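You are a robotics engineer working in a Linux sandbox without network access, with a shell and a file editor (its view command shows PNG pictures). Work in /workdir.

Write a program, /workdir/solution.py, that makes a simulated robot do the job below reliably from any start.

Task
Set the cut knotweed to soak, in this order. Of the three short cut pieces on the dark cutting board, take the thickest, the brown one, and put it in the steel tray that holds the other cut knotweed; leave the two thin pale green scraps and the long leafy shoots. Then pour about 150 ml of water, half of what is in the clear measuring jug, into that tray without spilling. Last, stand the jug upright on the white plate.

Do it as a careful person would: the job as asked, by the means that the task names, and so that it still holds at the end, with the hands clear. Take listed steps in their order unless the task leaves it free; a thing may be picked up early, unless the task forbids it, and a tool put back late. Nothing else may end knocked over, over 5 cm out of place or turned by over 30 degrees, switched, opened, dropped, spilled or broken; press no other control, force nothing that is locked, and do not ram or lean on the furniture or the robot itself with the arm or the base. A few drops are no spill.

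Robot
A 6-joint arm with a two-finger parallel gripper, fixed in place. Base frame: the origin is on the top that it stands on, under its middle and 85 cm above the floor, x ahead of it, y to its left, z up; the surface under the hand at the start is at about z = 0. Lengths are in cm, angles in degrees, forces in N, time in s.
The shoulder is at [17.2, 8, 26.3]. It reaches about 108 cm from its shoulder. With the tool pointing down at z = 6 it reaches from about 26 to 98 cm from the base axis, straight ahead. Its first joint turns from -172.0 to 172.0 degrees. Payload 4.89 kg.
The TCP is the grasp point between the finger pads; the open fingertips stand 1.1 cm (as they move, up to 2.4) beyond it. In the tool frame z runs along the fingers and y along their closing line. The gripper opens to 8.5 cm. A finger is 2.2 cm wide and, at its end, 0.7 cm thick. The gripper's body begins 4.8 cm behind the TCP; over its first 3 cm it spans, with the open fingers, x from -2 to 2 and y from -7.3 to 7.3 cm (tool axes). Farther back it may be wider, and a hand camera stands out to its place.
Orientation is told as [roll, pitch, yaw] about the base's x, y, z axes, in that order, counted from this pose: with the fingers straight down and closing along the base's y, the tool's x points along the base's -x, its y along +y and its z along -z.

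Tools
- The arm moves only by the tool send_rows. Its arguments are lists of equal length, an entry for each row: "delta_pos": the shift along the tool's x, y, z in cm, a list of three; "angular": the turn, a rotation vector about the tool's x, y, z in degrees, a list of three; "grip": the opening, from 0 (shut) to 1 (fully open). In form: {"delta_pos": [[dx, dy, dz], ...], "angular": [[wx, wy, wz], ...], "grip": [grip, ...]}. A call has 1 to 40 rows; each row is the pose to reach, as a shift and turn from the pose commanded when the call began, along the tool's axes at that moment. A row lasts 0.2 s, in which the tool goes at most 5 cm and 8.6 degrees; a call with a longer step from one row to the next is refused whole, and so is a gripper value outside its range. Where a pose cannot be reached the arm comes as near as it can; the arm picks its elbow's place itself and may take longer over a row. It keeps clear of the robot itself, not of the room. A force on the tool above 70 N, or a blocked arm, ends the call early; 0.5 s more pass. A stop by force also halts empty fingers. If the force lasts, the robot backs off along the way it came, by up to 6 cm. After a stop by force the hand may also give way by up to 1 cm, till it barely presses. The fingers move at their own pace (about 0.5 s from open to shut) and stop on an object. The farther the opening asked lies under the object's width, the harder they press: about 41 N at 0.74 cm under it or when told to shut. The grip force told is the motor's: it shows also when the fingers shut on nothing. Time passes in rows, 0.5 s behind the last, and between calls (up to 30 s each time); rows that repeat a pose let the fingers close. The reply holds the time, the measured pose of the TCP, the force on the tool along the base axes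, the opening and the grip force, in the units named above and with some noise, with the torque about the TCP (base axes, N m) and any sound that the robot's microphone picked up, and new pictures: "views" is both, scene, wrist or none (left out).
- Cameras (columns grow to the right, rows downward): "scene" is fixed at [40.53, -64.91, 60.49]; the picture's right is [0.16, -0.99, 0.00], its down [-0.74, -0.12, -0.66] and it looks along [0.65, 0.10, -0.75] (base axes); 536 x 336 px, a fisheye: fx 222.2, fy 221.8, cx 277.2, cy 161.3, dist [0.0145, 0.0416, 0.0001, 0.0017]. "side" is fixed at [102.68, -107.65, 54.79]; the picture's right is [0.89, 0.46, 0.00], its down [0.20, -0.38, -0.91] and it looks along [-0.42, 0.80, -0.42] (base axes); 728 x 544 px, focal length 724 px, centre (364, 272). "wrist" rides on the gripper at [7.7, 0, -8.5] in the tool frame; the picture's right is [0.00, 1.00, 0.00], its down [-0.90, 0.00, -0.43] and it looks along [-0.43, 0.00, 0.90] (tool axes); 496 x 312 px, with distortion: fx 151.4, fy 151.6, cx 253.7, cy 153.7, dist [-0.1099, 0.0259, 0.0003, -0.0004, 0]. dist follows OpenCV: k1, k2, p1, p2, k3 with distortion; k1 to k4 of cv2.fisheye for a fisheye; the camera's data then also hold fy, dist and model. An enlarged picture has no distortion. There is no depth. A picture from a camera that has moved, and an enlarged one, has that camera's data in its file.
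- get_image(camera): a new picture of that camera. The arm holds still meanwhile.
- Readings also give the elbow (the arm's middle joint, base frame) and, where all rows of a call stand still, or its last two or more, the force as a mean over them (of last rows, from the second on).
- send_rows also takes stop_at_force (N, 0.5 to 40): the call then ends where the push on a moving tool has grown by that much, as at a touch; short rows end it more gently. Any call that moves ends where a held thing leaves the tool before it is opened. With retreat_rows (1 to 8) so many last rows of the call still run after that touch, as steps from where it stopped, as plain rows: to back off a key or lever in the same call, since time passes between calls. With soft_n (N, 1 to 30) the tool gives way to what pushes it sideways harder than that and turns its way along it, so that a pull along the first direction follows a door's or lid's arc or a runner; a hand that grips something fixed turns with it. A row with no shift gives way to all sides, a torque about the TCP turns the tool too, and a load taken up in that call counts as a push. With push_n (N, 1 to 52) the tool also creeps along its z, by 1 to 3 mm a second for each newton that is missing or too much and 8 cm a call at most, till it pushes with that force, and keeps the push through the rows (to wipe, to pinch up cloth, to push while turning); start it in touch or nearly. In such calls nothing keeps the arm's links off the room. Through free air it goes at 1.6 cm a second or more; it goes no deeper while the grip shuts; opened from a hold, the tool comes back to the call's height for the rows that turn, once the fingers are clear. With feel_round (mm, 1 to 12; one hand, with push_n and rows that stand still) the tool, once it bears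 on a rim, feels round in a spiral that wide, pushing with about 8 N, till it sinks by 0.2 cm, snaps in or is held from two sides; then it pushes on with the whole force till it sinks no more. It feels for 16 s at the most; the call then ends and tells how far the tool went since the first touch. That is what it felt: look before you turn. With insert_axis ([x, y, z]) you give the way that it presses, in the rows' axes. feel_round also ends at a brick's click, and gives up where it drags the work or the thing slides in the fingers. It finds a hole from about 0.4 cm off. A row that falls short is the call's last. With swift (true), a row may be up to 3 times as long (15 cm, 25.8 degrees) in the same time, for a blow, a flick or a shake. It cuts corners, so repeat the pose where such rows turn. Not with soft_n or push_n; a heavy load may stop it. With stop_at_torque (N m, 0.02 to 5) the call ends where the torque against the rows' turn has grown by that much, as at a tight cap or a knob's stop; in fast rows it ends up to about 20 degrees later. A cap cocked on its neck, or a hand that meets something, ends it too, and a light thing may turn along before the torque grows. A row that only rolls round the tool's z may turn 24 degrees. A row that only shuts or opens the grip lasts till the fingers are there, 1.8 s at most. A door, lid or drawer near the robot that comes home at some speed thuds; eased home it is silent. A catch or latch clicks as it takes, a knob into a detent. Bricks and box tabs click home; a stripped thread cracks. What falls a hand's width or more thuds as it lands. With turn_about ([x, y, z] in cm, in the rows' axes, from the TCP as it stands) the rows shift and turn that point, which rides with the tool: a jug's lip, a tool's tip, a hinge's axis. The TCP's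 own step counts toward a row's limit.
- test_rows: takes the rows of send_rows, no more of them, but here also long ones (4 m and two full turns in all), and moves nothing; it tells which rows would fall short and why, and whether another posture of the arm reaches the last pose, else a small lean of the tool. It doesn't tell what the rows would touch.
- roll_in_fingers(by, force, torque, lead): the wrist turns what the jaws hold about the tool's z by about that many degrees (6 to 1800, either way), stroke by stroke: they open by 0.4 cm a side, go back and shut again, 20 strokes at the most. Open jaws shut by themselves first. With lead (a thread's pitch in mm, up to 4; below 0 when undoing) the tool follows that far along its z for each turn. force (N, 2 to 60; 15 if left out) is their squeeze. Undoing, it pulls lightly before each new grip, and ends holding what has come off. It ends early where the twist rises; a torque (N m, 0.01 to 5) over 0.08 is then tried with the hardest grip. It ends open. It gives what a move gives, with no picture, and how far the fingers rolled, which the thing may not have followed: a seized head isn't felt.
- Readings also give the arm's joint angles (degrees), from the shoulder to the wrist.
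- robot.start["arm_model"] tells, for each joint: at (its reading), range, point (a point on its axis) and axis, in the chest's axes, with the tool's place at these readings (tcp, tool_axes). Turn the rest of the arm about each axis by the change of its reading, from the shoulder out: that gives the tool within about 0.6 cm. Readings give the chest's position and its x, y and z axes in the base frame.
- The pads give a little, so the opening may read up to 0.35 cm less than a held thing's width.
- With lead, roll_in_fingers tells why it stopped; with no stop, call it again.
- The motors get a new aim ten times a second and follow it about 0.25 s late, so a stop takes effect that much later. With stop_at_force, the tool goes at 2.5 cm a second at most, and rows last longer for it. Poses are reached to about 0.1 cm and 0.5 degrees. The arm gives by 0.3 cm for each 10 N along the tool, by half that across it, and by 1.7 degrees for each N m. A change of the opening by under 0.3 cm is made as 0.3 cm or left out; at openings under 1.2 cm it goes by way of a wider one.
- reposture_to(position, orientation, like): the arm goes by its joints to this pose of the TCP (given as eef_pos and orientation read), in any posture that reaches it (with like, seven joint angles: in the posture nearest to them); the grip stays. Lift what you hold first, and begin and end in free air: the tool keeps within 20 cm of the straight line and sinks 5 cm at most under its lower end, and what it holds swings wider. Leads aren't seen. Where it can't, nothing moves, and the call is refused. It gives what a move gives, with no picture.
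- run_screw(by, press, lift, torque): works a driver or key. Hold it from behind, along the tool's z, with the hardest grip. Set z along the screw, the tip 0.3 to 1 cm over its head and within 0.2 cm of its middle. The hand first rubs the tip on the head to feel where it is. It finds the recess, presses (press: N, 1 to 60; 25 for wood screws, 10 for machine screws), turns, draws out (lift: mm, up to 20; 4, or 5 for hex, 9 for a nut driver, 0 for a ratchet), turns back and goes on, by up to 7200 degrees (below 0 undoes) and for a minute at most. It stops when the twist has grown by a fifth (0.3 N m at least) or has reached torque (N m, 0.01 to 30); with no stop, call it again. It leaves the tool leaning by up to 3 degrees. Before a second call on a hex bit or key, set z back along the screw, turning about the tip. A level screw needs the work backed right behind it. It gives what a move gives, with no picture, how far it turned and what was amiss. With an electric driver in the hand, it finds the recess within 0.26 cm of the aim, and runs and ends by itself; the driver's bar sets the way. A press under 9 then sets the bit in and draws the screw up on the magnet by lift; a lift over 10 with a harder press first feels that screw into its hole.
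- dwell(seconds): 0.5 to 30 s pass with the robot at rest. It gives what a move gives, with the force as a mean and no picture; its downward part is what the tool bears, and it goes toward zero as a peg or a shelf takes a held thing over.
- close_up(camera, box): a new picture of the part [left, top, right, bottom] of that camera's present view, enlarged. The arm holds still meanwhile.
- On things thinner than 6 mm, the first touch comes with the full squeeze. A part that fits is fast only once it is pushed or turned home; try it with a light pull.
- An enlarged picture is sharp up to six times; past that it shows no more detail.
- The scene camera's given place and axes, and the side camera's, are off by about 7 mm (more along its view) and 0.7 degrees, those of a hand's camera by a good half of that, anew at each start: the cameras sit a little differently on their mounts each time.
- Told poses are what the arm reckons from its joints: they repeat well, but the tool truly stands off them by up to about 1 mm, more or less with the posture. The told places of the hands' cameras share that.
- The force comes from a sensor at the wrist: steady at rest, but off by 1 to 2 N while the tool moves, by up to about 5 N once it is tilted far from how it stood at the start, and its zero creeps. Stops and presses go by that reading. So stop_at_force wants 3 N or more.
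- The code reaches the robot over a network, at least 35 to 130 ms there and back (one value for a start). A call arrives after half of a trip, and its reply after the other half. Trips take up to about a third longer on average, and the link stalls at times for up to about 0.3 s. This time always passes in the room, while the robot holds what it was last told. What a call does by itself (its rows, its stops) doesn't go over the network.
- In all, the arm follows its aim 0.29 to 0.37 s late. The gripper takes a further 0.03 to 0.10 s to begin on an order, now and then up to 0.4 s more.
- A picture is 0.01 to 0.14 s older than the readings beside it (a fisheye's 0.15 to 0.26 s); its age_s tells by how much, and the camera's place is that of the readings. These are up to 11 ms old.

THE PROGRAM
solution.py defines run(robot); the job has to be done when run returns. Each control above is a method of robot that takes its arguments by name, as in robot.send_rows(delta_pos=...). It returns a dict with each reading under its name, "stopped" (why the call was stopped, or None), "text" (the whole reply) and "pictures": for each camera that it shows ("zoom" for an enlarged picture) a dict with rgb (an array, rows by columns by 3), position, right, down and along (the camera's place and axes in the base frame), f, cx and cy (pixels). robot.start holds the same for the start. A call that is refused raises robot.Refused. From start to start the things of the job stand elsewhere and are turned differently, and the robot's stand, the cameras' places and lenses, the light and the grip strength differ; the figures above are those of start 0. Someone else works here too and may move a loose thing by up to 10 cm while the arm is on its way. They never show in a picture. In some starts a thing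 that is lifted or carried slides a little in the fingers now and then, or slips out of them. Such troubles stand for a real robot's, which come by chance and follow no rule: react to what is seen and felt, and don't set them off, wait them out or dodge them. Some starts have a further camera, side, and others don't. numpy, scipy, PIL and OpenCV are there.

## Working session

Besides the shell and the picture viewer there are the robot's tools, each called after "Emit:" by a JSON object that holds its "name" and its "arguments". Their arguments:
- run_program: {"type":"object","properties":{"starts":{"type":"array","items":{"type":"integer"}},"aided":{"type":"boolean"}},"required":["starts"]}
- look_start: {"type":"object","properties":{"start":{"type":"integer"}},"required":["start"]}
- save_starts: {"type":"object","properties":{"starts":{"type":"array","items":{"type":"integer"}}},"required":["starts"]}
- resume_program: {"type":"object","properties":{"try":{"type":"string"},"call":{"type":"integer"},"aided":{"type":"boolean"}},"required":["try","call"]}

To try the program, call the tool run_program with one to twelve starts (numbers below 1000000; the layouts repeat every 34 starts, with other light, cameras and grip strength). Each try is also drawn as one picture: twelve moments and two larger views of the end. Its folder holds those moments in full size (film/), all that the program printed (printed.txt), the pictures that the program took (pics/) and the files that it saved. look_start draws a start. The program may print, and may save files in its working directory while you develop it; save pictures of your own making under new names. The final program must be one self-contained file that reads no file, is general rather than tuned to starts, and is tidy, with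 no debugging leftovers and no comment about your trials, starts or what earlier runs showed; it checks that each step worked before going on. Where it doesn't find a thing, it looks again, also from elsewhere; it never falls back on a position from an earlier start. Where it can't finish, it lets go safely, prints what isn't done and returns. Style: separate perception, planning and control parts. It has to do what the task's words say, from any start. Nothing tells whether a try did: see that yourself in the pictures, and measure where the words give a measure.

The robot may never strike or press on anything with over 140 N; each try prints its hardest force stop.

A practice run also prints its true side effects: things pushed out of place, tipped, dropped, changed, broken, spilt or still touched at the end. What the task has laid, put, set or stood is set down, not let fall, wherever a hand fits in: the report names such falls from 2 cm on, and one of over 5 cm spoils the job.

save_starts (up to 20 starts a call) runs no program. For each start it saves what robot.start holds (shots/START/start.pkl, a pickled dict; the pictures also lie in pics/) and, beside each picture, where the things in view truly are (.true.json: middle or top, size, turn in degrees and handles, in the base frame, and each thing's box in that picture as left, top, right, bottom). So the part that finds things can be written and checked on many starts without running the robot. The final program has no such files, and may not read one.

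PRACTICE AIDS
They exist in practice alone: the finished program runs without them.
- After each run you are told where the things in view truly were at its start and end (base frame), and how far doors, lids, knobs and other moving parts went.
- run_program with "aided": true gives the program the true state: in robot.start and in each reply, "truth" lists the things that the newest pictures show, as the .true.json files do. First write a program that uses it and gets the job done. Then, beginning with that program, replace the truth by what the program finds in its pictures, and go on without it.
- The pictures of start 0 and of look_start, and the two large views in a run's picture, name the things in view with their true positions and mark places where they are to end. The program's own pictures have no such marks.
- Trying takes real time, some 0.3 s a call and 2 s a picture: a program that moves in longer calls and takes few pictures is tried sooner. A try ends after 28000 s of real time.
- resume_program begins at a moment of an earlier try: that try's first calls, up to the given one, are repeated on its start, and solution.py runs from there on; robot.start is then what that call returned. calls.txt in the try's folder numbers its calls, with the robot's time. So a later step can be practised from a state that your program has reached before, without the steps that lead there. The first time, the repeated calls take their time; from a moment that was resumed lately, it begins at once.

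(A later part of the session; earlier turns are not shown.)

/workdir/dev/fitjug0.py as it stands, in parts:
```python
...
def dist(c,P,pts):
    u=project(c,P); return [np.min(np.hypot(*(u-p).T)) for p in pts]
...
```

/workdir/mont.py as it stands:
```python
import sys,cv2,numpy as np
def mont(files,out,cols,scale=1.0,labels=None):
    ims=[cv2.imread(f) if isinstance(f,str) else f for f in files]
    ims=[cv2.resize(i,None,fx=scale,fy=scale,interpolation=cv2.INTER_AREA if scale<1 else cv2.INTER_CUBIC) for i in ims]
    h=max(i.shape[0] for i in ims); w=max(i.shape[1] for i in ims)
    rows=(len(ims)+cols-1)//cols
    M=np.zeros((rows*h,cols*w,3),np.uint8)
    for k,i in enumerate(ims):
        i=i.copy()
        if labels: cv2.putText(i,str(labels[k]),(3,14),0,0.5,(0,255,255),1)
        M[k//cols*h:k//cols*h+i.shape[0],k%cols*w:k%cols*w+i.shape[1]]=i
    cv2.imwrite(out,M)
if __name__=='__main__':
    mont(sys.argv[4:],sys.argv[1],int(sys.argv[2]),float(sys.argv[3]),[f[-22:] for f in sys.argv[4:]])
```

View /workdir/v/a.png

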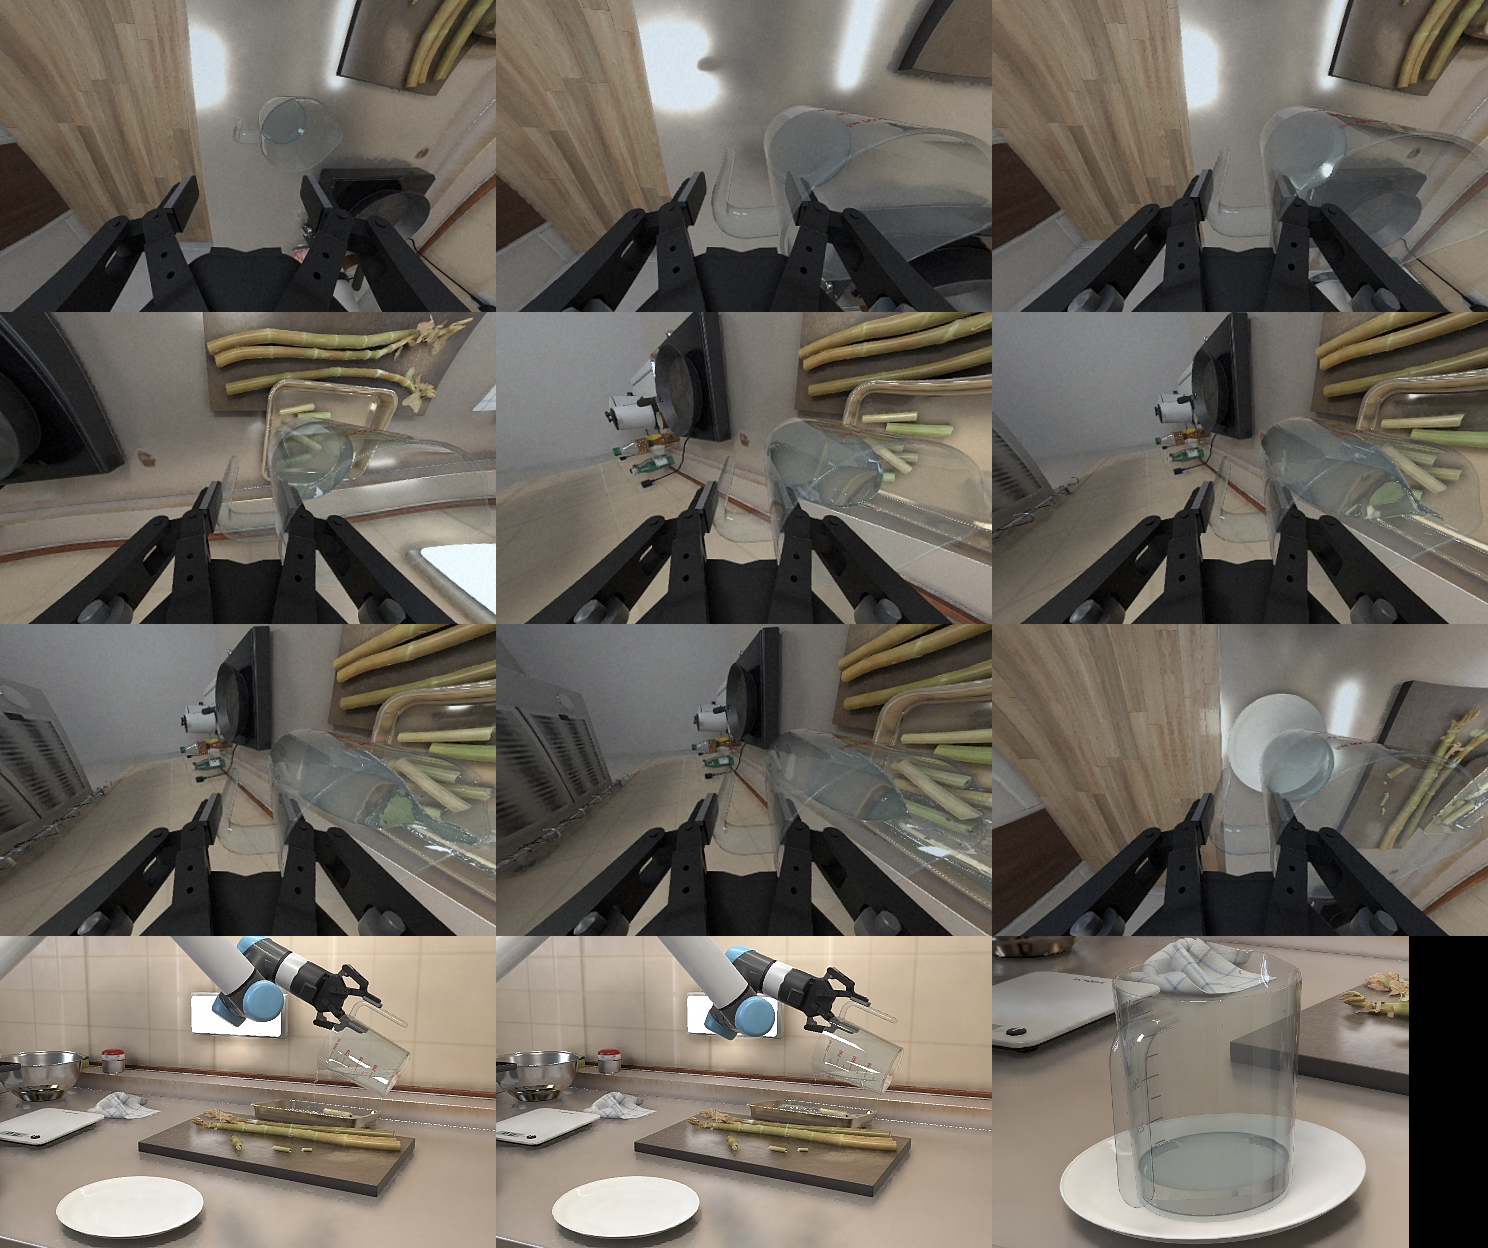

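```bash
cd /workdir; mkdir -p src; cat > src/a_geometry.py <<'E'
"""Set cut knotweed to soak: piece into the tray, half the water after it, jug onto the plate.

Parts: geometry, perception (hand camera only), planning, control, and the job itself.
Lengths are in cm, angles in degrees, volumes in ml.
"""
import cv2
import numpy as np
from scipy import ndimage
from scipy.optimize import least_squares
from scipy.spatial.transform import Rotation

# ======================================================================================
# Geometry
# ======================================================================================

UP = np.array([0.0, 0.0, 1.0])
TOOL_DOWN = np.diag([-1.0, 1.0, -1.0])
CAMERA_IN_TOOL = np.array([7.7, 0.0, -8.5])


def heading(angle):
    """The level unit vector at this angle from the base's x."""
    a = np.radians(angle)
    return np.array([np.cos(a), np.sin(a), 0.0])


def bearing(vector):
    return float(np.degrees(np.arctan2(vector[1], vector[0])))


def wrap(angle):
    return (angle + 180.0) % 360.0 - 180.0


def turn(axis, angle):
    axis = np.asarray(axis, float)
    return from_rotvec(angle * axis / np.linalg.norm(axis))


def from_rotvec(degrees):
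    return Rotation.from_rotvec(np.radians(degrees)).as_matrix()


def to_rotvec(matrix):
    return np.degrees(Rotation.from_matrix(matrix).as_rotvec())


def tool_down(yaw):
    """Fingers straight down; the camera stands out against heading(yaw)."""
    return turn(UP, yaw) @ TOOL_DOWN


def at_height(point, z):
    return np.array([point[0], point[1], z], float)


def gap(a, b):
    """Level distance between two points."""
    return float(np.hypot(a[0] - b[0], a[1] - b[1]))


def circle(radius, z, count=120):
    a = np.linspace(0, 2 * np.pi, count, endpoint=False)
    return np.stack([radius * np.cos(a), radius * np.sin(a), np.full(count, float(z))], 1)


class View:
    """A picture of the hand camera. `mount` corrects the told pose: shift and turn, camera axes."""

    def __init__(self, picture, mount=None, fingers=None):
        self.picture = picture
        self.rgb = np.asarray(picture["rgb"], np.float32)
        self.height, self.width = self.rgb.shape[:2]
        self.focal = np.array([picture["f"], picture.get("fy", picture["f"])], float)
        self.centre = np.array([picture["cx"], picture["cy"]], float)
        self.dist = np.asarray(picture.get("dist", np.zeros(5)), float)
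        told = np.array([picture["right"], picture["down"], picture["along"]], float).T
        self.told_axes = Rotation.from_matrix(told).as_matrix()
        self.told_position = np.asarray(picture["position"], float)
        self.set_mount(np.zeros(6) if mount is None else mount)

    def set_mount(self, mount):
        self.position = self.told_position + self.told_axes @ mount[:3]
        self.axes = self.told_axes @ from_rotvec(mount[3:6])

    def project(self, points):
        local = (np.asarray(points, float) - self.position) @ self.axes
        depth = np.maximum(local[..., 2], 1e-3)
        x, y = local[..., 0] / depth, local[..., 1] / depth
        k1, k2, p1, p2 = self.dist[:4]
        r2 = x * x + y * y
        gain = 1 + k1 * r2 + k2 * r2 * r2
        bent = np.stack([x * gain + 2 * p1 * x * y + p2 * (r2 + 2 * x * x),
                         y * gain + p1 * (r2 + 2 * y * y) + 2 * p2 * x * y], -1)
        return np.clip(bent * self.focal + self.centre, -1e4, 1e4)

    def rays(self, pixels):
        bent = (np.asarray(pixels, float).reshape(-1, 2) - self.centre) / self.focal
        x, y = bent.T.copy()
        k1, k2, p1, p2 = self.dist[:4]
        for _ in range(25 if self.dist.any() else 0):
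            r2 = x * x + y * y
            gain = 1 + k1 * r2 + k2 * r2 * r2
            x, y = ((bent[:, 0] - 2 * p1 * x * y - p2 * (r2 + 2 * x * x)) / gain,
                    (bent[:, 1] - p1 * (r2 + 2 * y * y) - 2 * p2 * x * y) / gain)
        rays = np.stack([x, y, np.ones_like(x)], 1) @ self.axes.T
        return rays / np.linalg.norm(rays, axis=1, keepdims=True)

    def on_plane(self, pixels, z):
        rays = self.rays(pixels)
        return self.position + rays * ((z - self.position[2]) / rays[:, 2])[:, None]

E
cat > src/c_kin.py <<'E'
# ======================================================================================
# Planning
# ======================================================================================

ARM_AXIS = np.array([6.0, 0.0, 26.3])   # on the first joint's axis, at the shoulder's height
UPPER_ARM, FOREARM, WRIST_OFFSET, WRIST_LINK, TOOL_LENGTH = 42.5, 39.2, 13.4, 10.0, 24.2
JOINT_LIMITS = np.array([[-165, 165], [-90, 107], [8, 140], [-60, 265], [25, 155], [-168, 168]])
TRAVEL_HEIGHT = 22.0


def solve_arm(position, axes):
    """Joint angles for this tool pose, elbow up, and the reach that is left (below 0: too far)."""
    along = axes[:, 2]
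    wrist = position - TOOL_LENGTH * along - ARM_AXIS
    radius = max(np.hypot(wrist[0], wrist[1]), WRIST_OFFSET)
    q1 = bearing(wrist) - np.degrees(np.arcsin(WRIST_OFFSET / radius))
    ahead, side = heading(q1), heading(q1 + 90)
    link = np.cross(along, side)
    link /= max(np.linalg.norm(link), 1e-9)
    joint = wrist - WRIST_LINK * link
    out, up = joint @ ahead, joint[2]
    span = np.hypot(out, up)
    bend = np.arccos(np.clip((span ** 2 - UPPER_ARM ** 2 - FOREARM ** 2)
                             / (2 * UPPER_ARM * FOREARM), -1, 1))
    lift = np.arctan2(out, up) - np.arctan2(FOREARM * np.sin(bend),
                                            UPPER_ARM + FOREARM * np.cos(bend))
    pitch = np.arctan2(-link[2], link @ ahead)
    swing = np.arccos(np.clip(along @ side, -1, 1))
    roll = np.arctan2(np.cross(-link, axes[:, 0]) @ along, -link @ axes[:, 0])
    angles = np.r_[q1, np.degrees([lift, bend, lift + bend - pitch, swing, roll])]
    return angles, UPPER_ARM + FOREARM - span


def reachable(position, axes, spare=1.0):
    angles, left = solve_arm(position, axes)
    wrist = position - TOOL_LENGTH * axes[:, 2]
    return bool(left > spare and gap(wrist, ARM_AXIS) > 27 and gap(position, ARM_AXIS) > 27
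                and np.all((angles > JOINT_LIMITS[:, 0]) & (angles < JOINT_LIMITS[:, 1])))


def yaw_and_lean(position, axes):
    """Split a pose into a yaw, on the branch that the last joint can reach, and a lean."""
    axis = np.cross(-UP, axes[:, 2])
    size = np.linalg.norm(axis)
    lean = axis / max(size, 1e-9) * np.degrees(np.arctan2(size, -axes[2, 2]))
    yaw = bearing(-(from_rotvec(-lean) @ axes)[:, 0])
    angles, _ = solve_arm(position, axes)
    branch = angles[0] - angles[5]
    yaw = branch + wrap(yaw - branch)
    return yaw, turn(UP, -yaw) @ lean


def path_between(start, end, step, turn_step, ease=False):
    """Poses, one a row, along the straight line; the lean rides with the yaw."""
    (yaw0, lean0), (yaw1, lean1) = yaw_and_lean(*start), yaw_and_lean(*end)
    rows = max(np.linalg.norm(end[0] - start[0]) / step,
               np.hypot(yaw1 - yaw0, np.linalg.norm(lean1 - lean0)) * 1.15 / turn_step)
    count = max(1, int(np.ceil(rows * (np.pi / 2 if ease else 1))))
    shares = np.arange(1, count + 1) / count
    if ease:
        shares = (1 - np.cos(np.pi * shares)) / 2
    return [(start[0] + s * (end[0] - start[0]),
             turn(UP, yaw0 + s * (yaw1 - yaw0)) @ from_rotvec(lean0 + s * (lean1 - lean0)) @ TOOL_DOWN)
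            for s in shares]


def view_pose(target, azimuth, slant, distance, lean=None):
    """The tool pose with its camera at this azimuth from the target, `slant` off the vertical."""
    side = heading(azimuth)
    lean = slant - 10.0 if lean is None else lean
    axes = turn(np.cross(UP, side), lean) @ tool_down(azimuth + 180)
    a = np.radians(slant)
    camera = np.asarray(target, float) + distance * (np.sin(a) * side + np.cos(a) * UP)
    return camera - axes @ CAMERA_IN_TOOL, axes

E
cat > dev/collect1.py <<'E'
import pickle
def truth(r,name):
    T=r['truth']; T=T['things'] if isinstance(T,dict) else T
    for t in T:
        if t['name']==name: return t
class A0:
    def __init__(s,robot):
        s.r=robot; s.last=robot.start; s.sync(); s.g=1.0; s.log=[]
    def sync(s):
        s.p=np.array(s.last['eef_pos'],float); s.R=Rotation.from_euler('xyz',s.last['orientation'],degrees=True).as_matrix()@TOOL_DOWN
    def rows(s,poses,grips=None,**kw):
        for i in range(0,len(poses),20):
            ch=poses[i:i+20]
            g=[s.g]*len(ch) if grips is None else list(grips[i:i+20])
            s.last=s.r.send_rows(delta_pos=[(s.R.T@(p-s.p)).tolist() for p,R in ch],angular=[to_rotvec(s.R.T@R).tolist() for p,R in ch],grip=g,**kw)
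            s.p,s.R=ch[-1]; s.g=g[-1]
            if s.last['stopped']: print('STOPPED',s.last['stopped']); s.sync(); break
            if 'out of reach' in s.last['text']: print('reach',s.last['joint angles']); s.sync()
    def move(s,p,R,v=4,w=8,hold=2,ease=False,**kw):
        P=path_between((s.p,s.R),(np.array(p,float),R),v,w,ease); s.rows(P+[P[-1]]*hold,**kw)
    def raw(s,name):
        r=s.r.get_image(camera='wrist'); s.log.append(dict(name=name,pic=r['pictures']['wrist'],truth=r.get('truth'),pose=(s.p,s.R),last={k:s.last[k] for k in('eef_pos','orientation','opening')})); s.rawpic=r['pictures']['wrist']; s.rawpose=(s.p,s.R)
    def zoom(s,name,T,rad):
        p0,R0=s.rawpose; v=View(s.rawpic)
        T=R0@(s.R.T@(np.array(T,float)-s.p))+p0
        u=v.project(T); h=v.focal[0]*rad/np.linalg.norm(T-v.position); h=min(max(h,26),155); w=min(h*496/312,247)
        cx,cy=np.clip(u[0],w,496-w),np.clip(u[1],h,312-h)
        r=s.r.close_up(camera='wrist',box=[int(cx-w),int(cy-h),int(cx+w),int(cy+h)])
        s.log.append(dict(name=name,pic=r['pictures']['zoom'],truth=r.get('truth'),pose=(s.p,s.R),last={k:s.last[k] for k in('eef_pos','orientation','opening')}))
def run(robot):
    A=A0(robot); S=robot.start
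    A.move([55,-30,33],tool_down(-45)); A.raw('over')
    T={}
    def upd():
        for r in [S]+A.log:
            for n in ('knotweed piece','steel tray','measuring jug','side plate'):
                t=truth(r,n)
                if t: T[n]=t
    upd()
    tray=np.array(T['steel tray']['centre']); board=tray+[-14.6,-11.2,0]
    for i,(az,sl) in enumerate([(135,10),(45,10),(135,40),(180,-15),(225,10),(315,10)]):
        p,R=view_pose(board,az,sl,30 if sl<30 else 32)
        print(i,reachable(p,R),p.round(),end='; ')
        A.move(p,R); A.zoom('cal%d'%i,board,17)
    for i,(az,sl) in enumerate([(225,10),(135,10)]):
        p,R=view_pose(tray,az,sl,27); A.move(p,R); A.zoom('tray%d'%i,tray,15)
    upd(); t=T['knotweed piece']; c=np.array(t['centre']); y=-30+wrap(2*(t['yaw']+30))/2
    A.move(c+[0,0,10],tool_down(y)); A.zoom('piece',c,7); A.move(c+[0,0,22],tool_down(y))
    upd(); c=np.array(T['side plate']['centre'])
    p,R=view_pose(c,180,10,32); A.move(p,R); A.raw('plate_raw'); A.zoom('plate',c,14)
    upd(); t=T['measuring jug']; c=np.array(t['centre'])-1.35*heading(t['yaw']); az=bearing(ARM_AXIS-c)
    for i,(da,sl) in enumerate([(-40,45),(0,30),(40,45)]):
        p,R=view_pose(c,az+da,sl,33); print(i,reachable(p,R),p.round(),end='; ')
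        A.move(p,R)
        if i==1: A.raw('jug_raw')
        A.zoom('jug%d'%i,c+[0,0,1],13.5)
    pickle.dump(A.log,open('log.pkl','wb'))
E
cat src/a_geometry.py src/c_kin.py dev/collect1.py > solution.py
```

```text
(no output)
```

Emit:
{"name": "run_program", "arguments": {"starts": [2,9,16], "aided": true}}

```text
start 2: the program ran to its end; ended at 48 s after 31 calls; force stops 0; side effects: none; picture: runs/009_start2/film.png
truly, at the start (base frame, cm): knotweed piece middle [52.9, -17.7, 2.6], turned 53.0 degrees; steel tray middle [82.6, -6.6, 2.6], turned -52.0 degrees; measuring jug middle [81.8, -69.4, 7.3], turned -130.0 degrees; side plate middle [60.8, -59.9, 1.0], turned 36.0 degrees; leafy tip of the stout knotweed shoot middle [58.7, -4.5, 2.8], turned 134.0 degrees; leafy tip of the slender knotweed shoot middle [62.7, -8.2, 3.4], turned 159.0 degrees; sixth length of the stout knotweed shoot middle [62.0, -8.9, 2.6], turned 136.0 degrees; fifth length of the stout knotweed shoot middle [65.6, -12.2, 2.7], turned 140.0 degrees; sixth length of the slender knotweed shoot middle [65.8, -10.0, 2.6], turned 152.0 degrees; fifth length of the split knotweed shoot middle [65.1, -2.9, 2.4], turned 113.0 degrees; fourth length of the split knotweed shoot middle [66.9, -5.9, 2.5], turned 123.0 degrees; thin knotweed offcut middle [65.3, -23.9, 2.3], turned 126.0 degrees; fourth length of the stout knotweed shoot middle [69.0, -15.3, 2.8], turned 133.0 degrees; fourth length of the slender knotweed shoot middle [69.6, -13.4, 2.5], turned 135.0 degrees; leafy tip of the split knotweed shoot middle [63.8, 1.6, 2.9], turned 112.0 degrees; cutting board middle [68.0, -17.7, 1.0], turned -51.0 degrees
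truly, at the end (base frame, cm): knotweed piece middle [52.9, -17.7, 2.6], turned 53.0 degrees; steel tray middle [82.6, -6.6, 2.6], turned -52.0 degrees; measuring jug middle [81.8, -69.4, 7.3], turned -130.0 degrees; side plate middle [60.8, -59.9, 1.0], turned 36.0 degrees; induction plate heat dial middle [104.2, -75.3, 3.7], turned to 210.0 degrees (shut 210.0, open 0.0)
truly, parts that move: induction plate heat dial turns from 210 (shut) to 0 (open) degrees: 210 at the start, 210 to 210 on the way, 210 at the end
0 True [ 70. -20.  24.]; 1 True [ 66. -20.  24.]; 2 True [ 61. -11.  24.]; 3 True [ 79. -18.  21.]; 4 True [ 70. -16.  24.]; 5 True [ 66. -16.  24.]; 0 True [ 81. -56.  28.]; 1 False [ 78. -64.  31.]; 2 True [ 71. -68.  28.];

start 9: the program ran to its end; ended at 46 s after 31 calls; force stops 0; side effects: none; picture: runs/009_start9/film.png
truly, at the start (base frame, cm): knotweed piece middle [72.6, -31.9, 2.6], turned -33.0 degrees; steel tray middle [82.6, -6.6, 2.6], turned -52.0 degrees; measuring jug middle [72.3, -79.1, 7.3], turned -19.0 degrees; side plate middle [45.6, -44.5, 1.0], turned -160.0 degrees; leafy tip of the stout knotweed shoot middle [58.7, -4.5, 2.8], turned 134.0 degrees; dish cloth middle [46.2, 21.5, 1.2], its own corners [[45.7, 31.4, 0.1], [53.9, 22.8, 2.3], [55.4, 17.3, 0.1], [43.9, 20.2, 1.2]], 50% lying open; leafy tip of the split knotweed shoot middle [63.8, 1.6, 2.9], turned 112.0 degrees; fifth length of the split knotweed shoot middle [65.1, -2.9, 2.4], turned 113.0 degrees; leafy tip of the slender knotweed shoot middle [62.7, -8.2, 3.4], turned 159.0 degrees; kitchen scale middle [28.3, 10.6, 0.9], turned -45.0 degrees; sixth length of the stout knotweed shoot middle [62.0, -8.9, 2.6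], turned 136.0 degrees; kitchen scale tare button middle [26.1, 0.6, 1.9], slid to -0.0 (shut 0.0, open 0.2); fourth length of the split knotweed shoot middle [66.9, -5.9, 2.5], turned 123.0 degrees; fifth length of the stout knotweed shoot middle [65.6, -12.2, 2.7], turned 140.0 degrees; third length of the split knotweed shoot middle [70.5, -10.5, 2.6], turned 131.0 degrees; food waste caddy lid middle [11.9, 25.4, 15.6], turned to -0.0 degrees (shut 0.0, open 108.0)
truly, at the end (base frame, cm): knotweed piece middle [72.6, -31.9, 2.6], turned -33.0 degrees; steel tray middle [82.6, -6.6, 2.6], turned -52.0 degrees; measuring jug middle [72.3, -79.1, 7.3], turned -19.0 degrees; side plate middle [45.6, -44.5, 1.0], turned -160.0 degrees
truly, parts that move: kitchen scale tare button slides from 0 (shut) to 2 (open) mm: -0 at the start, -0 to -0 on the way, -0 at the end; food waste caddy lid turns from 0 (shut) to 108 (open) degrees: -0 at the start, -0 to -0 on the way, -0 at the end; induction plate heat dial turns from 210 (shut) to 0 (open) degrees: 210 at the start, 210 to 210 on the way, 210 at the end
0 True [ 70. -20.  24.]; 1 True [ 66. -20.  24.]; 2 True [ 61. -11.  24.]; 3 True [ 79. -18.  21.]; 4 True [ 70. -16.  24.]; 5 True [ 66. -16.  24.]; 0 True [ 71. -67.  28.]; 1 True [ 67. -74.  31.]; 2 True [ 59. -76.  28.];

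start 16: the program ran to its end; ended at 48 s after 31 calls; force stops 0; side effects: none; picture: runs/009_start16/film.png
truly, at the start (base frame, cm): knotweed piece middle [68.4, -33.7, 2.6], turned -132.0 degrees; steel tray middle [79.0, -3.0, 2.6], turned -52.0 degrees; measuring jug middle [75.6, -59.4, 7.3], turned -33.0 degrees; side plate middle [33.4, -27.8, 1.0], turned -23.0 degrees; leafy tip of the slender knotweed shoot middle [59.1, -4.7, 3.4], turned 159.0 degrees; sixth length of the stout knotweed shoot middle [58.5, -5.4, 2.6], turned 136.0 degrees; leafy tip of the stout knotweed shoot middle [55.1, -1.0, 2.8], turned 134.0 degrees; fifth length of the stout knotweed shoot middle [62.1, -8.7, 2.7], turned 140.0 degrees; sixth length of the slender knotweed shoot middle [62.3, -6.5, 2.6], turned 152.0 degrees; thin knotweed offcut middle [61.8, -20.4, 2.3], turned 126.0 degrees; fifth length of the slender knotweed shoot middle [63.9, -7.7, 2.5], turned 135.0 degrees; fourth length of the stout knotweed shoot middle [65.5, -11.8, 2.8], turned 133.0 degrees; fourth length of the slender knotweed shoot middle [66.0, -9.9, 2.5], turned 135.0 degrees; fourth length of the split knotweed shoot middle [63.3, -2.4, 2.5], turned 123.0 degrees; cutting board middle [64.4, -14.2, 1.0], turned -51.0 degrees; fifth length of the split knotweed shoot middle [61.6, 0.7, 2.4], turned 113.0 degrees
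truly, at the end (base frame, cm): knotweed piece middle [68.4, -33.7, 2.6], turned -132.0 degrees; steel tray middle [79.0, -3.0, 2.6], turned -52.0 degrees; measuring jug middle [75.6, -59.4, 7.3], turned -33.0 degrees; side plate middle [33.4, -27.8, 1.0], turned -23.0 degrees; butt end of the stout knotweed shoot middle [77.3, -25.1, 2.8], turned 141.0 degrees; knotweed stub middle [65.9, -22.1, 2.3], turned 143.0 degrees
truly, parts that move: kitchen scale tare button slides from 0 (shut) to 2 (open) mm: -0 at the start, -0 to -0 on the way, -0 at the end; induction plate heat dial turns from 210 (shut) to 0 (open) degrees: 210 at the start, 210 to 210 on the way, 210 at the end
0 True [ 66. -16.  24.]; 1 True [ 63. -16.  24.]; 2 True [58. -7. 24.]; 3 True [ 76. -14.  21.]; 4 True [ 66. -12.  24.]; 5 True [ 63. -12.  24.]; 0 True [ 72. -47.  28.]; 1 True [ 70. -55.  31.]; 2 True [ 62. -59.  28.];
```

```bash
cd /workdir; python3 - <<'E'
import pickle,cv2
from mont import mont
L=pickle.load(open('runs/009_start9/log.pkl','rb'))
print([(e['name'],round(e['pic']['f'])) for e in L])
mont([e['pic']['rgb'][...,::-1] for e in L],'v/a.png',4,0.85,[e['name'] for e in L])
E
```

```text
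[('over', 151), ('cal0', 241), ('cal1', 241), ('cal2', 259), ('cal3', 241), ('cal4', 241), ('cal5', 241), ('tray0', 247), ('tray1', 247), ('piece', 421), ('plate_raw', 151), ('plate', 322), ('jug0', 338), ('jug_raw', 151), ('jug1', 336), ('jug2', 339)]
```

View /workdir/v/a.png

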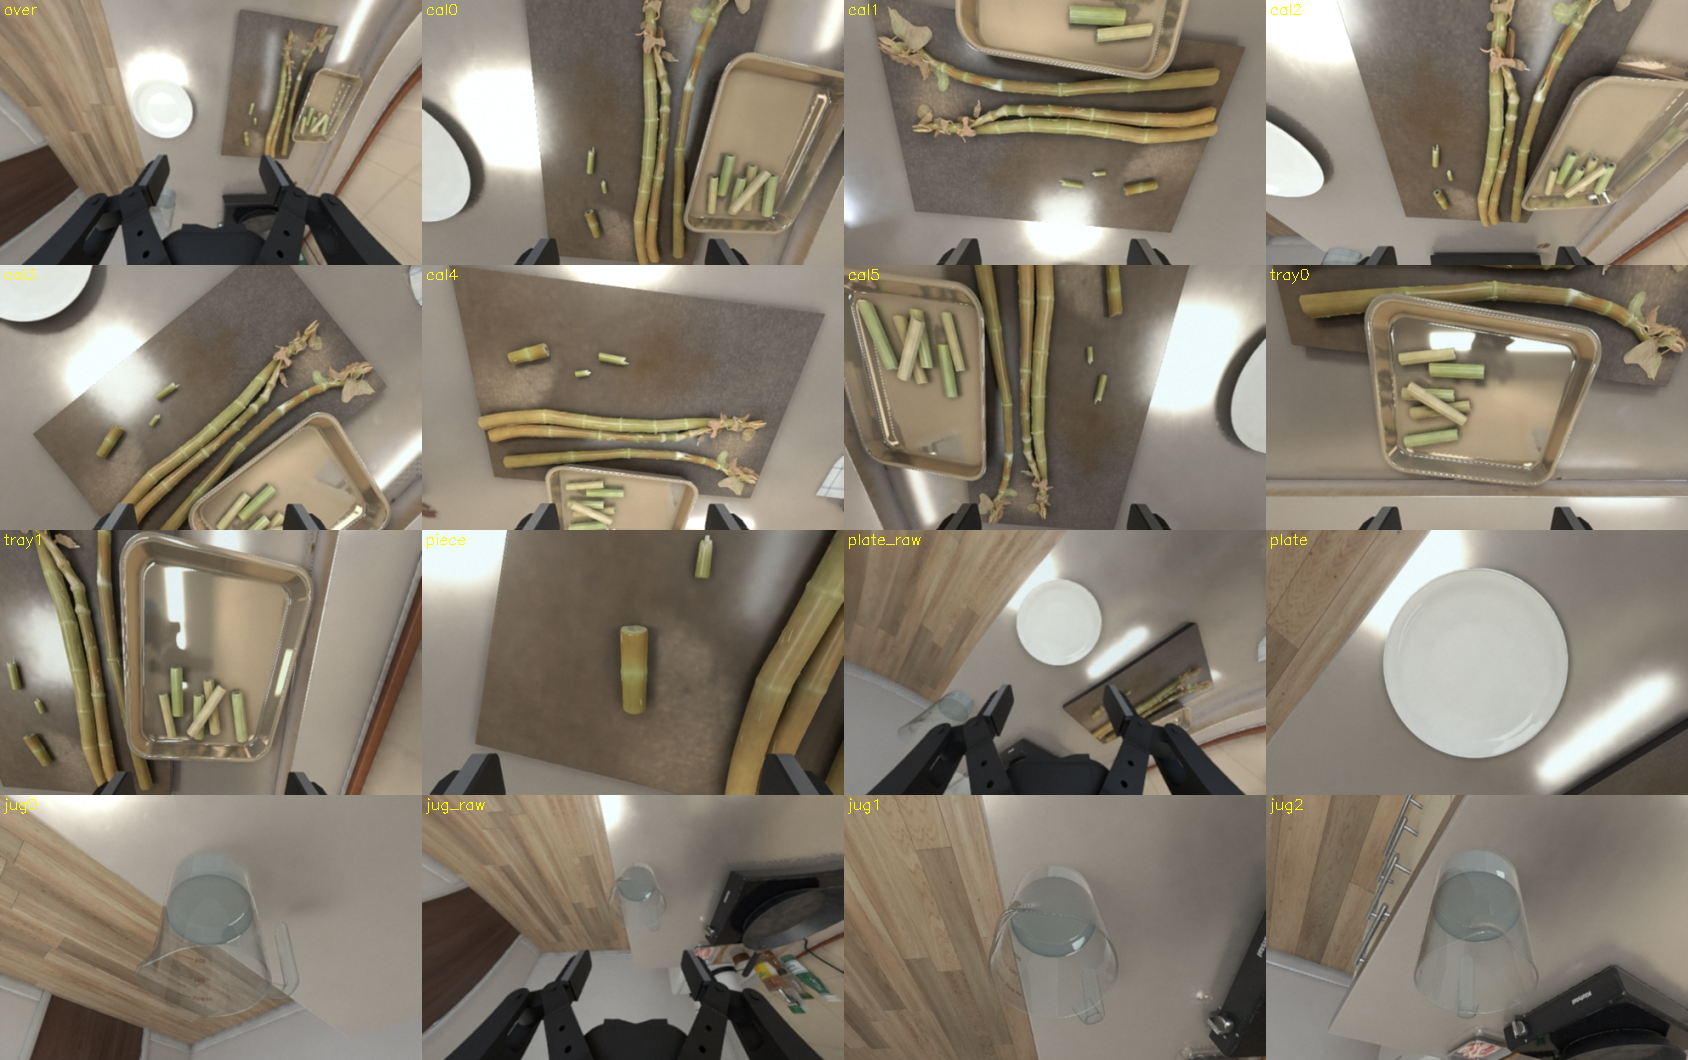

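```bash
cd /workdir; python3 - <<'E'
s=open('src/a_geometry.py').read()
s=s.replace("def __init__(self, picture, mount=None, fingers=None):","def __init__(self, picture, mount=None):")
s+='''    def clear(self, points):
        """Whether these points lie in the picture and aren't behind the gripper."""
        local = (np.asarray(points, float) - self.position) @ self.axes
        depth = np.maximum(local[..., 2], 1e-3)
        x, y = np.abs(local[..., 0] / depth), local[..., 1] / depth
        pixels = self.project(points)
        inside = ((pixels[..., 0] > 1) & (pixels[..., 0] < self.width - 2)
                  & (pixels[..., 1] > 1) & (pixels[..., 1] < self.height - 2))
        return inside & (local[..., 2] > 0) & (y < np.interp(x, *self.gripper_outline))

    def sample(self, image, points):
        """Values of an image of this view at these points; `points` has two leading axes."""
        pixels = self.project(points).astype(np.float32)
        return cv2.remap(image, pixels[..., 0], pixels[..., 1], cv2.INTER_LINEAR,
                         borderMode=cv2.BORDER_REPLICATE)


class Map:
    """A view redrawn from above on a level plane: columns along x, rows along y."""

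    def __init__(self, view, centre, half, z, scale):
        self.scale, self.z = scale, z
        self.origin = np.asarray(centre[:2], float) - half
        steps = np.arange(int(2 * half * scale) + 1)
        self.points = self.point(np.stack(np.meshgrid(steps, steps), -1))
        self.rgb = view.sample(view.rgb, self.points)
        self.seen = view.clear(self.points)

    def point(self, pixels):
        xy = self.origin + np.asarray(pixels, float) / self.scale
        return np.concatenate([xy, np.full(xy.shape[:-1] + (1,), float(self.z))], -1)

    def pixel(self, points):
        return (np.asarray(points, float)[..., :2] - self.origin) * self.scale


'''
s=s.replace("\n\n    def clear","\n    def clear").replace("[:, None]\n    def clear","[:, None]\n\n    def clear")
s=s.replace('''class View:
    """A picture of the hand camera. `mount` corrects the told pose: shift and turn, camera axes."""
''','''class View:
    """A picture of the hand camera. `mount` corrects the told pose: shift and turn, camera axes."""

    # The upper edge of the open gripper in the picture: |x| / depth against y / depth.
    gripper_outline = ([0.0, 0.27, 0.28, 0.56, 0.9, 2.0], [0.58, 0.58, 0.10, 0.10, 0.36, 1.2])
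''')
open('src/a_geometry.py','w').write(s)
E
cat > src/b1_calib.py <<'E'
# ======================================================================================
# Perception
# ======================================================================================

def blur(image, sigma):
    return cv2.GaussianBlur(image, (0, 0), sigma)


def grey(rgb):
    return rgb.mean(axis=-1)


def peak_offset(before, peak, after):
    """Where the parabola through three neighbouring samples has its top."""
    curve = np.minimum(before - 2 * peak + after, -1e-9)
    return np.clip(0.5 * (before - after) / curve, -0.5, 0.5)


def match_patches(views, centre, z):
    """Tracks of small patches through the views: a list of {view index: pixel}."""
    maps = [Map(view, centre, 24.0, z, 8.0) for view in views]
    images = [blur(m.rgb - blur(m.rgb, 10.0), 0.9) for m in maps]
    half, reach = 8, 18
    usable = [cv2.erode(m.seen.astype(np.uint8), np.ones((2 * half + 7,) * 2), borderValue=0)
              for m in maps]
    margin = half + reach
    mask = np.zeros_like(usable[0])
    mask[margin:-margin, margin:-margin] = usable[0][margin:-margin, margin:-margin]
    corners = cv2.goodFeaturesToTrack(grey(images[0]), 250, 0.004, 7, mask=mask, blockSize=7)
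    tracks = []
    for x, y in ([] if corners is None else corners.reshape(-1, 2).astype(int)):
        patch = images[0][y - half:y + half + 1, x - half:x + half + 1]
        track = {0: views[0].project(maps[0].point([x, y]))}
        for k in range(1, len(views)):
            area = images[k][y - margin:y + margin + 1, x - margin:x + margin + 1]
            fit = cv2.matchTemplate(area, patch, cv2.TM_CCOEFF_NORMED)
            row, col = np.unravel_index(np.argmax(fit), fit.shape)
            if (fit[row, col] < 0.72 or min(row, col) == 0 or max(row, col) == 2 * reach
                    or not usable[k][y + row - reach, x + col - reach]):
                continue
            found = [x + col - reach + peak_offset(*fit[row, col - 1:col + 2]),
                     y + row - reach + peak_offset(*fit[row - 1:row + 2, col])]
            track[k] = views[k].project(maps[k].point(found))
        if len(track) >= 3:
            tracks.append(track)
    return tracks


def ray_misses(views, pixels, used):
    """For each track, the point nearest to its rays and how far each ray passes from it."""
    rays = np.stack([view.rays(pixels[:, k]) for k, view in enumerate(views)], 1)
    origins = np.array([view.position for view in views])
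    across = (np.eye(3) - rays[..., :, None] * rays[..., None, :]) * used[..., None, None]
    points = np.linalg.solve(across.sum(1) + 1e-9 * np.eye(3),
                             np.einsum("tkij,kj->ti", across, origins)[..., None])[..., 0]
    return points, np.einsum("tkij,tkj->tki", across, points[:, None] - origins)


def calibrate_mount(views, centre):
    """How the hand camera truly sits, from views of one still scene. None if they don't tell."""
    mount = np.zeros(6)
    for _ in range(2):
        for view in views:
            view.set_mount(mount)
        tracks = match_patches(views, centre, 3.0)
        if len(tracks) < 20:
            return None
        used = np.array([[k in track for k in range(len(views))] for track in tracks])
        pixels = np.array([[track.get(k, track[0]) for k in range(len(views))] for track in tracks])

        def misses(trial):
            for view in views:
                view.set_mount(trial)
            return ray_misses(views, pixels, used)[1]

        def cost(trial):
            return np.r_[misses(trial).ravel(), 0.03 * trial]

        for limit in (0.5, 0.2, 0.14):
            mount = least_squares(cost, mount, loss="cauchy", f_scale=0.05).x
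            good = np.linalg.norm(misses(mount), axis=-1).max(1) < limit
            if good.sum() < 15:
                return None
            pixels, used = pixels[good], used[good]
    return mount


E
cat > dev/dv.py <<'E'
import sys,pickle,glob,time
sys.path.insert(0,'/workdir')
from mont import mont
for f in sorted(glob.glob('/workdir/src/[a-c]*.py')): exec(compile(open(f).read(),f,'exec'))
np.set_printoptions(precision=2,suppress=True,linewidth=170)
def tr(L,name,upto=None):
    out=None
    for e in L[:upto]:
        T=e.get('truth') or []; T=T['things'] if isinstance(T,dict) else T
        for t in T:
            if t['name']==name: out=t
    return out
def bgr(x): return np.clip(x[...,::-1],0,255).astype(np.uint8).copy()
def gimg(x,lo,hi): return np.repeat(np.clip((x-lo)/(hi-lo)*255,0,255).astype(np.uint8)[...,None],3,2)
def dots(im,uv,col=(0,0,255),k=1):
    for u in np.asarray(uv).reshape(-1,2)*k+(k-1)/2:
        x,y=int(round(u[0])),int(round(u[1]))
        if 0<=x<im.shape[1] and 0<=y<im.shape[0]: im[y,x]=col
    return im
E
cat > dev/t_cal.py <<'E'
exec(open('/workdir/dev/dv.py').read())
for f in sorted(glob.glob('runs/009*/log.pkl')):
    L=pickle.load(open(f,'rb')); E={e['name']:e for e in L}
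    c=np.array(tr(L,'steel tray')['centre'])+[-14.6,-11.2,0]
    for ids in ([4,0,1,2,3,5],[4,0,1,2,3],[0,4,1,2],[3,1,2,5]):
        V=[View(E['cal%d'%i]['pic']) for i in ids]
        t=time.time(); m=calibrate_mount(V,c); T=match_patches(V,c,3.)
        print(f,ids,m,len(T),round(time.time()-t,1))
        if len(ids)==6:
            used=np.array([[k in t for k in range(len(V))] for t in T]); px=np.array([[t.get(k,t[0]) for k in range(len(V))] for t in T])
            P,M=ray_misses(V,px,used); e=np.linalg.norm(M,axis=-1).max(1); print(np.percentile(e,[10,50,75,90]),used.sum(0),np.histogram(P[e<.14,2],np.arange(0,5,.2))[0])
E
python3 dev/t_cal.py
```

```text
runs/009_start16/log.pkl [4, 0, 1, 2, 3, 5] None 0 1.6Traceback (most recent call last):
  File "/workdir/dev/t_cal.py", line 11, in <module>
    P,M=ray_misses(V,px,used); e=np.linalg.norm(M,axis=-1).max(1); print(np.percentile(e,[10,50,75,90]),used.sum(0),np.histogram(P[e<.14,2],np.arange(0,5,.2))[0])
        ~~~~~~~~~~^^^^^^^^^^^
  File "/workdir/src/b1_calib.py", line 51, in ray_misses
    rays = np.stack([view.rays(pixels[:, k]) for k, view in enumerate(views)], 1)
                               ~~~~~~^^^^^^
IndexError: too many indices for array: array is 1-dimensional, but 2 were indexed
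```

```bash
cd /workdir; cat > dev/t0.py <<'E'
exec(open('/workdir/dev/dv.py').read())
L=pickle.load(open('runs/009_start16/log.pkl','rb')); E={e['name']:e for e in L}
c=np.array(tr(L,'steel tray')['centre'])+[-14.6,-11.2,0]
V=[View(E['cal%d'%i]['pic']) for i in range(6)]
M=[Map(v,c,24,3.,8.) for v in V]
print(V[0].position,V[0].axes,V[0].centre,V[0].focal,M[0].rgb.dtype, M[0].seen.mean())
mont([bgr(m.rgb*(0.5+0.5*m.seen[...,None])) for m in M],'v/a.png',3)
E
python3 dev/t0.py
```

```text
[ 60.71 -10.42  32.1 ] [[ 0.71  0.64  0.3 ]
 [ 0.71 -0.64 -0.31]
 [ 0.    0.43 -0.9 ]] [248.8 232.5] [242.1 242.1] float32 0.6970416596390623
```

View /workdir/v/a.png

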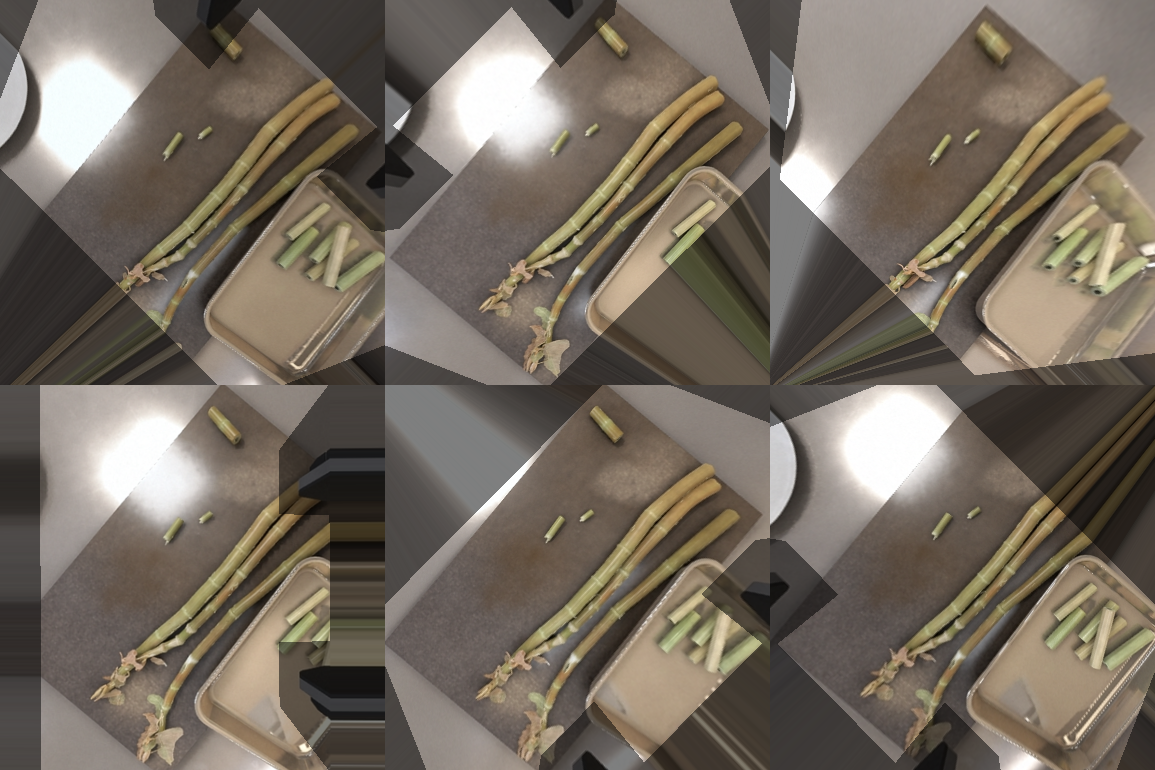

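```bash
cd /workdir; cat >> dev/t0.py <<'E'
images=[blur(m.rgb - blur(m.rgb, 10.0), 0.9) for m in M]
u=cv2.erode(M[4].seen.astype(np.uint8), np.ones((23,) * 2), borderValue=0); print(u.mean(),u.dtype)
g=grey(images[4]); print(g.dtype)
cs=cv2.goodFeaturesToTrack(g,250,0.004,7,mask=u,blockSize=7); print(None if cs is None else cs.shape)
x,y=cs[5,0].astype(int)
for k in range(6):
    fit=cv2.matchTemplate(images[k][y-26:y+27,x-26:x+27],images[4][y-8:y+9,x-8:x+9],cv2.TM_CCOEFF_NORMED); print(fit.shape,fit.max(),fit.argmax())
print(len(match_patches(V,c,3.)))
E
python3 dev/t0.py | tail -10
```

```text
0.5684736043177602 uint8
float32
(250, 1, 2)
(37, 37) 0.96656317 762
(37, 37) 0.6208521 146
(37, 37) 0.9576189 831
(37, 37) 0.8572349 762
(37, 37) 1.0 684
(37, 37) 0.94390094 575
198
```

```bash
cd /workdir; python3 - <<'E'
s=open('src/b1_calib.py').read()
s=s.replace('''    """For each track, the point nearest to its rays and how far each ray passes from it."""''','''    """For each track, the point nearest to its rays and each ray's miss, scaled to 30 cm."""''')
s=s.replace('''    return points, np.einsum("tkij,tkj->tki", across, points[:, None] - origins)''','''    offsets = points[:, None] - origins
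    offsets *= 30.0 / np.linalg.norm(offsets, axis=-1, keepdims=True)
    return points, np.einsum("tkij,tkj->tki", across, offsets)''')
s=s.replace('''        for limit in (0.5, 0.2, 0.14):
            mount = least_squares(cost, mount, loss="cauchy", f_scale=0.05).x''','''        for limit in (0.8, 0.3, 0.14):
            mount = least_squares(cost, mount, loss="soft_l1", f_scale=limit / 5, bounds=(-2.5, 2.5)).x''')
open('src/b1_calib.py','w').write(s)
E
python3 dev/t_cal.py
```

```text
runs/009_start16/log.pkl [4, 0, 1, 2, 3, 5] [-0.22 -0.47  2.18  0.15 -0.13  0.15] 238 3.3
[0.02 0.07 0.31 1.3 ] [238 150 204 167 177 159] [ 0  0  0  0  0  0  0  0  4 38 31  7 13 12 18  9  7  5  0  0  3  1  1  0]
runs/009_start16/log.pkl [4, 0, 1, 2, 3] [-0.23 -0.55  2.43  0.13 -0.09  0.11] 234 2.7
runs/009_start16/log.pkl [0, 4, 1, 2] [-0.31 -0.5   2.41  0.24  0.12 -0.17] 147 2.0
runs/009_start16/log.pkl [3, 1, 2, 5] [-0.25 -0.55  2.27  0.06 -0.01 -0.06] 179 2.1
runs/009_start2/log.pkl [4, 0, 1, 2, 3, 5] [ 0.16 -0.21  2.06  0.    0.1   0.71] 235 3.3
[0.02 0.08 0.42 1.35] [235 158 208 162 174 163] [ 0  0  0  0  0  0  0  0  3 52 15  7 13 11 14 16  6  2  0  0  3  1  0  0]
runs/009_start2/log.pkl [4, 0, 1, 2, 3] [ 0.14 -0.22  2.02 -0.05  0.14  0.67] 230 2.7
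runs/009_start2/log.pkl [0, 4, 1, 2] [ 0.06 -0.07  1.61 -0.    0.42  0.3 ] 157 2.1
runs/009_start2/log.pkl [3, 1, 2, 5] [ 0.11  0.04  1.05 -0.05  0.26  0.56] 188 2.3
runs/009_start9/log.pkl [4, 0, 1, 2, 3, 5] [ 0.03 -0.61  2.23  0.38  0.38 -0.24] 239 3.9
[0.02 0.08 0.4  1.28] [239 147 210 162 174 169] [ 0  0  0  0  0  0  0  0  4 57 13  7 15  9 16 12  8  5  1  0  2  2  0  0]
runs/009_start9/log.pkl [4, 0, 1, 2, 3] [-0.01 -0.58  2.1   0.35  0.47 -0.32] 235 3.0
runs/009_start9/log.pkl [0, 4, 1, 2] [ 0.   -0.3   1.27  0.45  0.41 -0.24] 144 2.1
runs/009_start9/log.pkl [3, 1, 2, 5] [ 0.07 -0.28  1.03  0.38  0.31 -0.19] 185 2.2
```

```bash
cd /workdir; cat > dev/t0.py <<'E'
exec(open('/workdir/dev/dv.py').read())
L=pickle.load(open('runs/009_start16/log.pkl','rb')); E={e['name']:e for e in L}
c=np.array(tr(L,'steel tray')['centre'])+[-14.6,-11.2,0]
R=turn(UP,-51); s=np.linspace(-1,1,150)
B=np.r_[np.c_[22*s,13.5+0*s],np.c_[22*s,-13.5+0*s],np.c_[22+0*s,13.5*s],np.c_[-22+0*s,13.5*s]]; B=np.c_[B,0*B[:,0]]@R.T+[64.4,-14.2,1.9]
P=circle(10,2)+at_height(tr(L,'side plate')['centre'],0)
ims=[]
for n in ['over','cal4','cal2','plate','plate_raw','cal1']:
    v=View(E[n]['pic']); im=bgr(v.rgb); dots(im,v.project(np.r_[B,P]),(0,0,255))
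    v.set_mount(np.array([-0.22,-0.47,2.18,0.15,-0.13,0.15])); dots(im,v.project(np.r_[B,P]),(0,255,0)); ims.append(im)
    print(n,E[n]['last'],E[n]['pose'][0],E[n]['pose'][1].T@(v.told_position-E[n]['pose'][0]))
mont(ims,'v/a.png',3)
E
python3 dev/t0.py | tail -10
```

```text
over {'eef_pos': [54.96, -30.0, 32.97], 'orientation': [0.1, 0.0, -45.2], 'opening': 8.52} [ 55. -30.  33.] [ 7.8   0.02 -8.39]
cal4 {'eef_pos': [66.16, -12.47, 23.65], 'orientation': [-0.1, -0.1, 44.7], 'opening': 8.52} [ 66.16 -12.44  23.64] [ 7.7   0.11 -8.4 ]
cal2 {'eef_pos': [57.57, -7.43, 23.65], 'orientation': [0.2, -30.0, -45.1], 'opening': 8.52} [57.58 -7.38 23.6 ] [ 7.74 -0.01 -8.47]
plate {'eef_pos': [35.55, -27.78, 24.0], 'orientation': [-0.1, 0.0, 0.1], 'opening': 8.52} [ 35.54 -27.8   24.01] [ 7.69  0.12 -8.42]
plate_raw {'eef_pos': [35.55, -27.78, 24.0], 'orientation': [-0.1, 0.0, 0.1], 'opening': 8.52} [ 35.54 -27.8   24.01] [ 7.69  0.12 -8.42]
cal1 {'eef_pos': [62.67, -15.98, 23.59], 'orientation': [0.1, -0.3, -135.0], 'opening': 8.52} [ 62.64 -15.96  23.64] [ 7.76 -0.06 -8.35]
```

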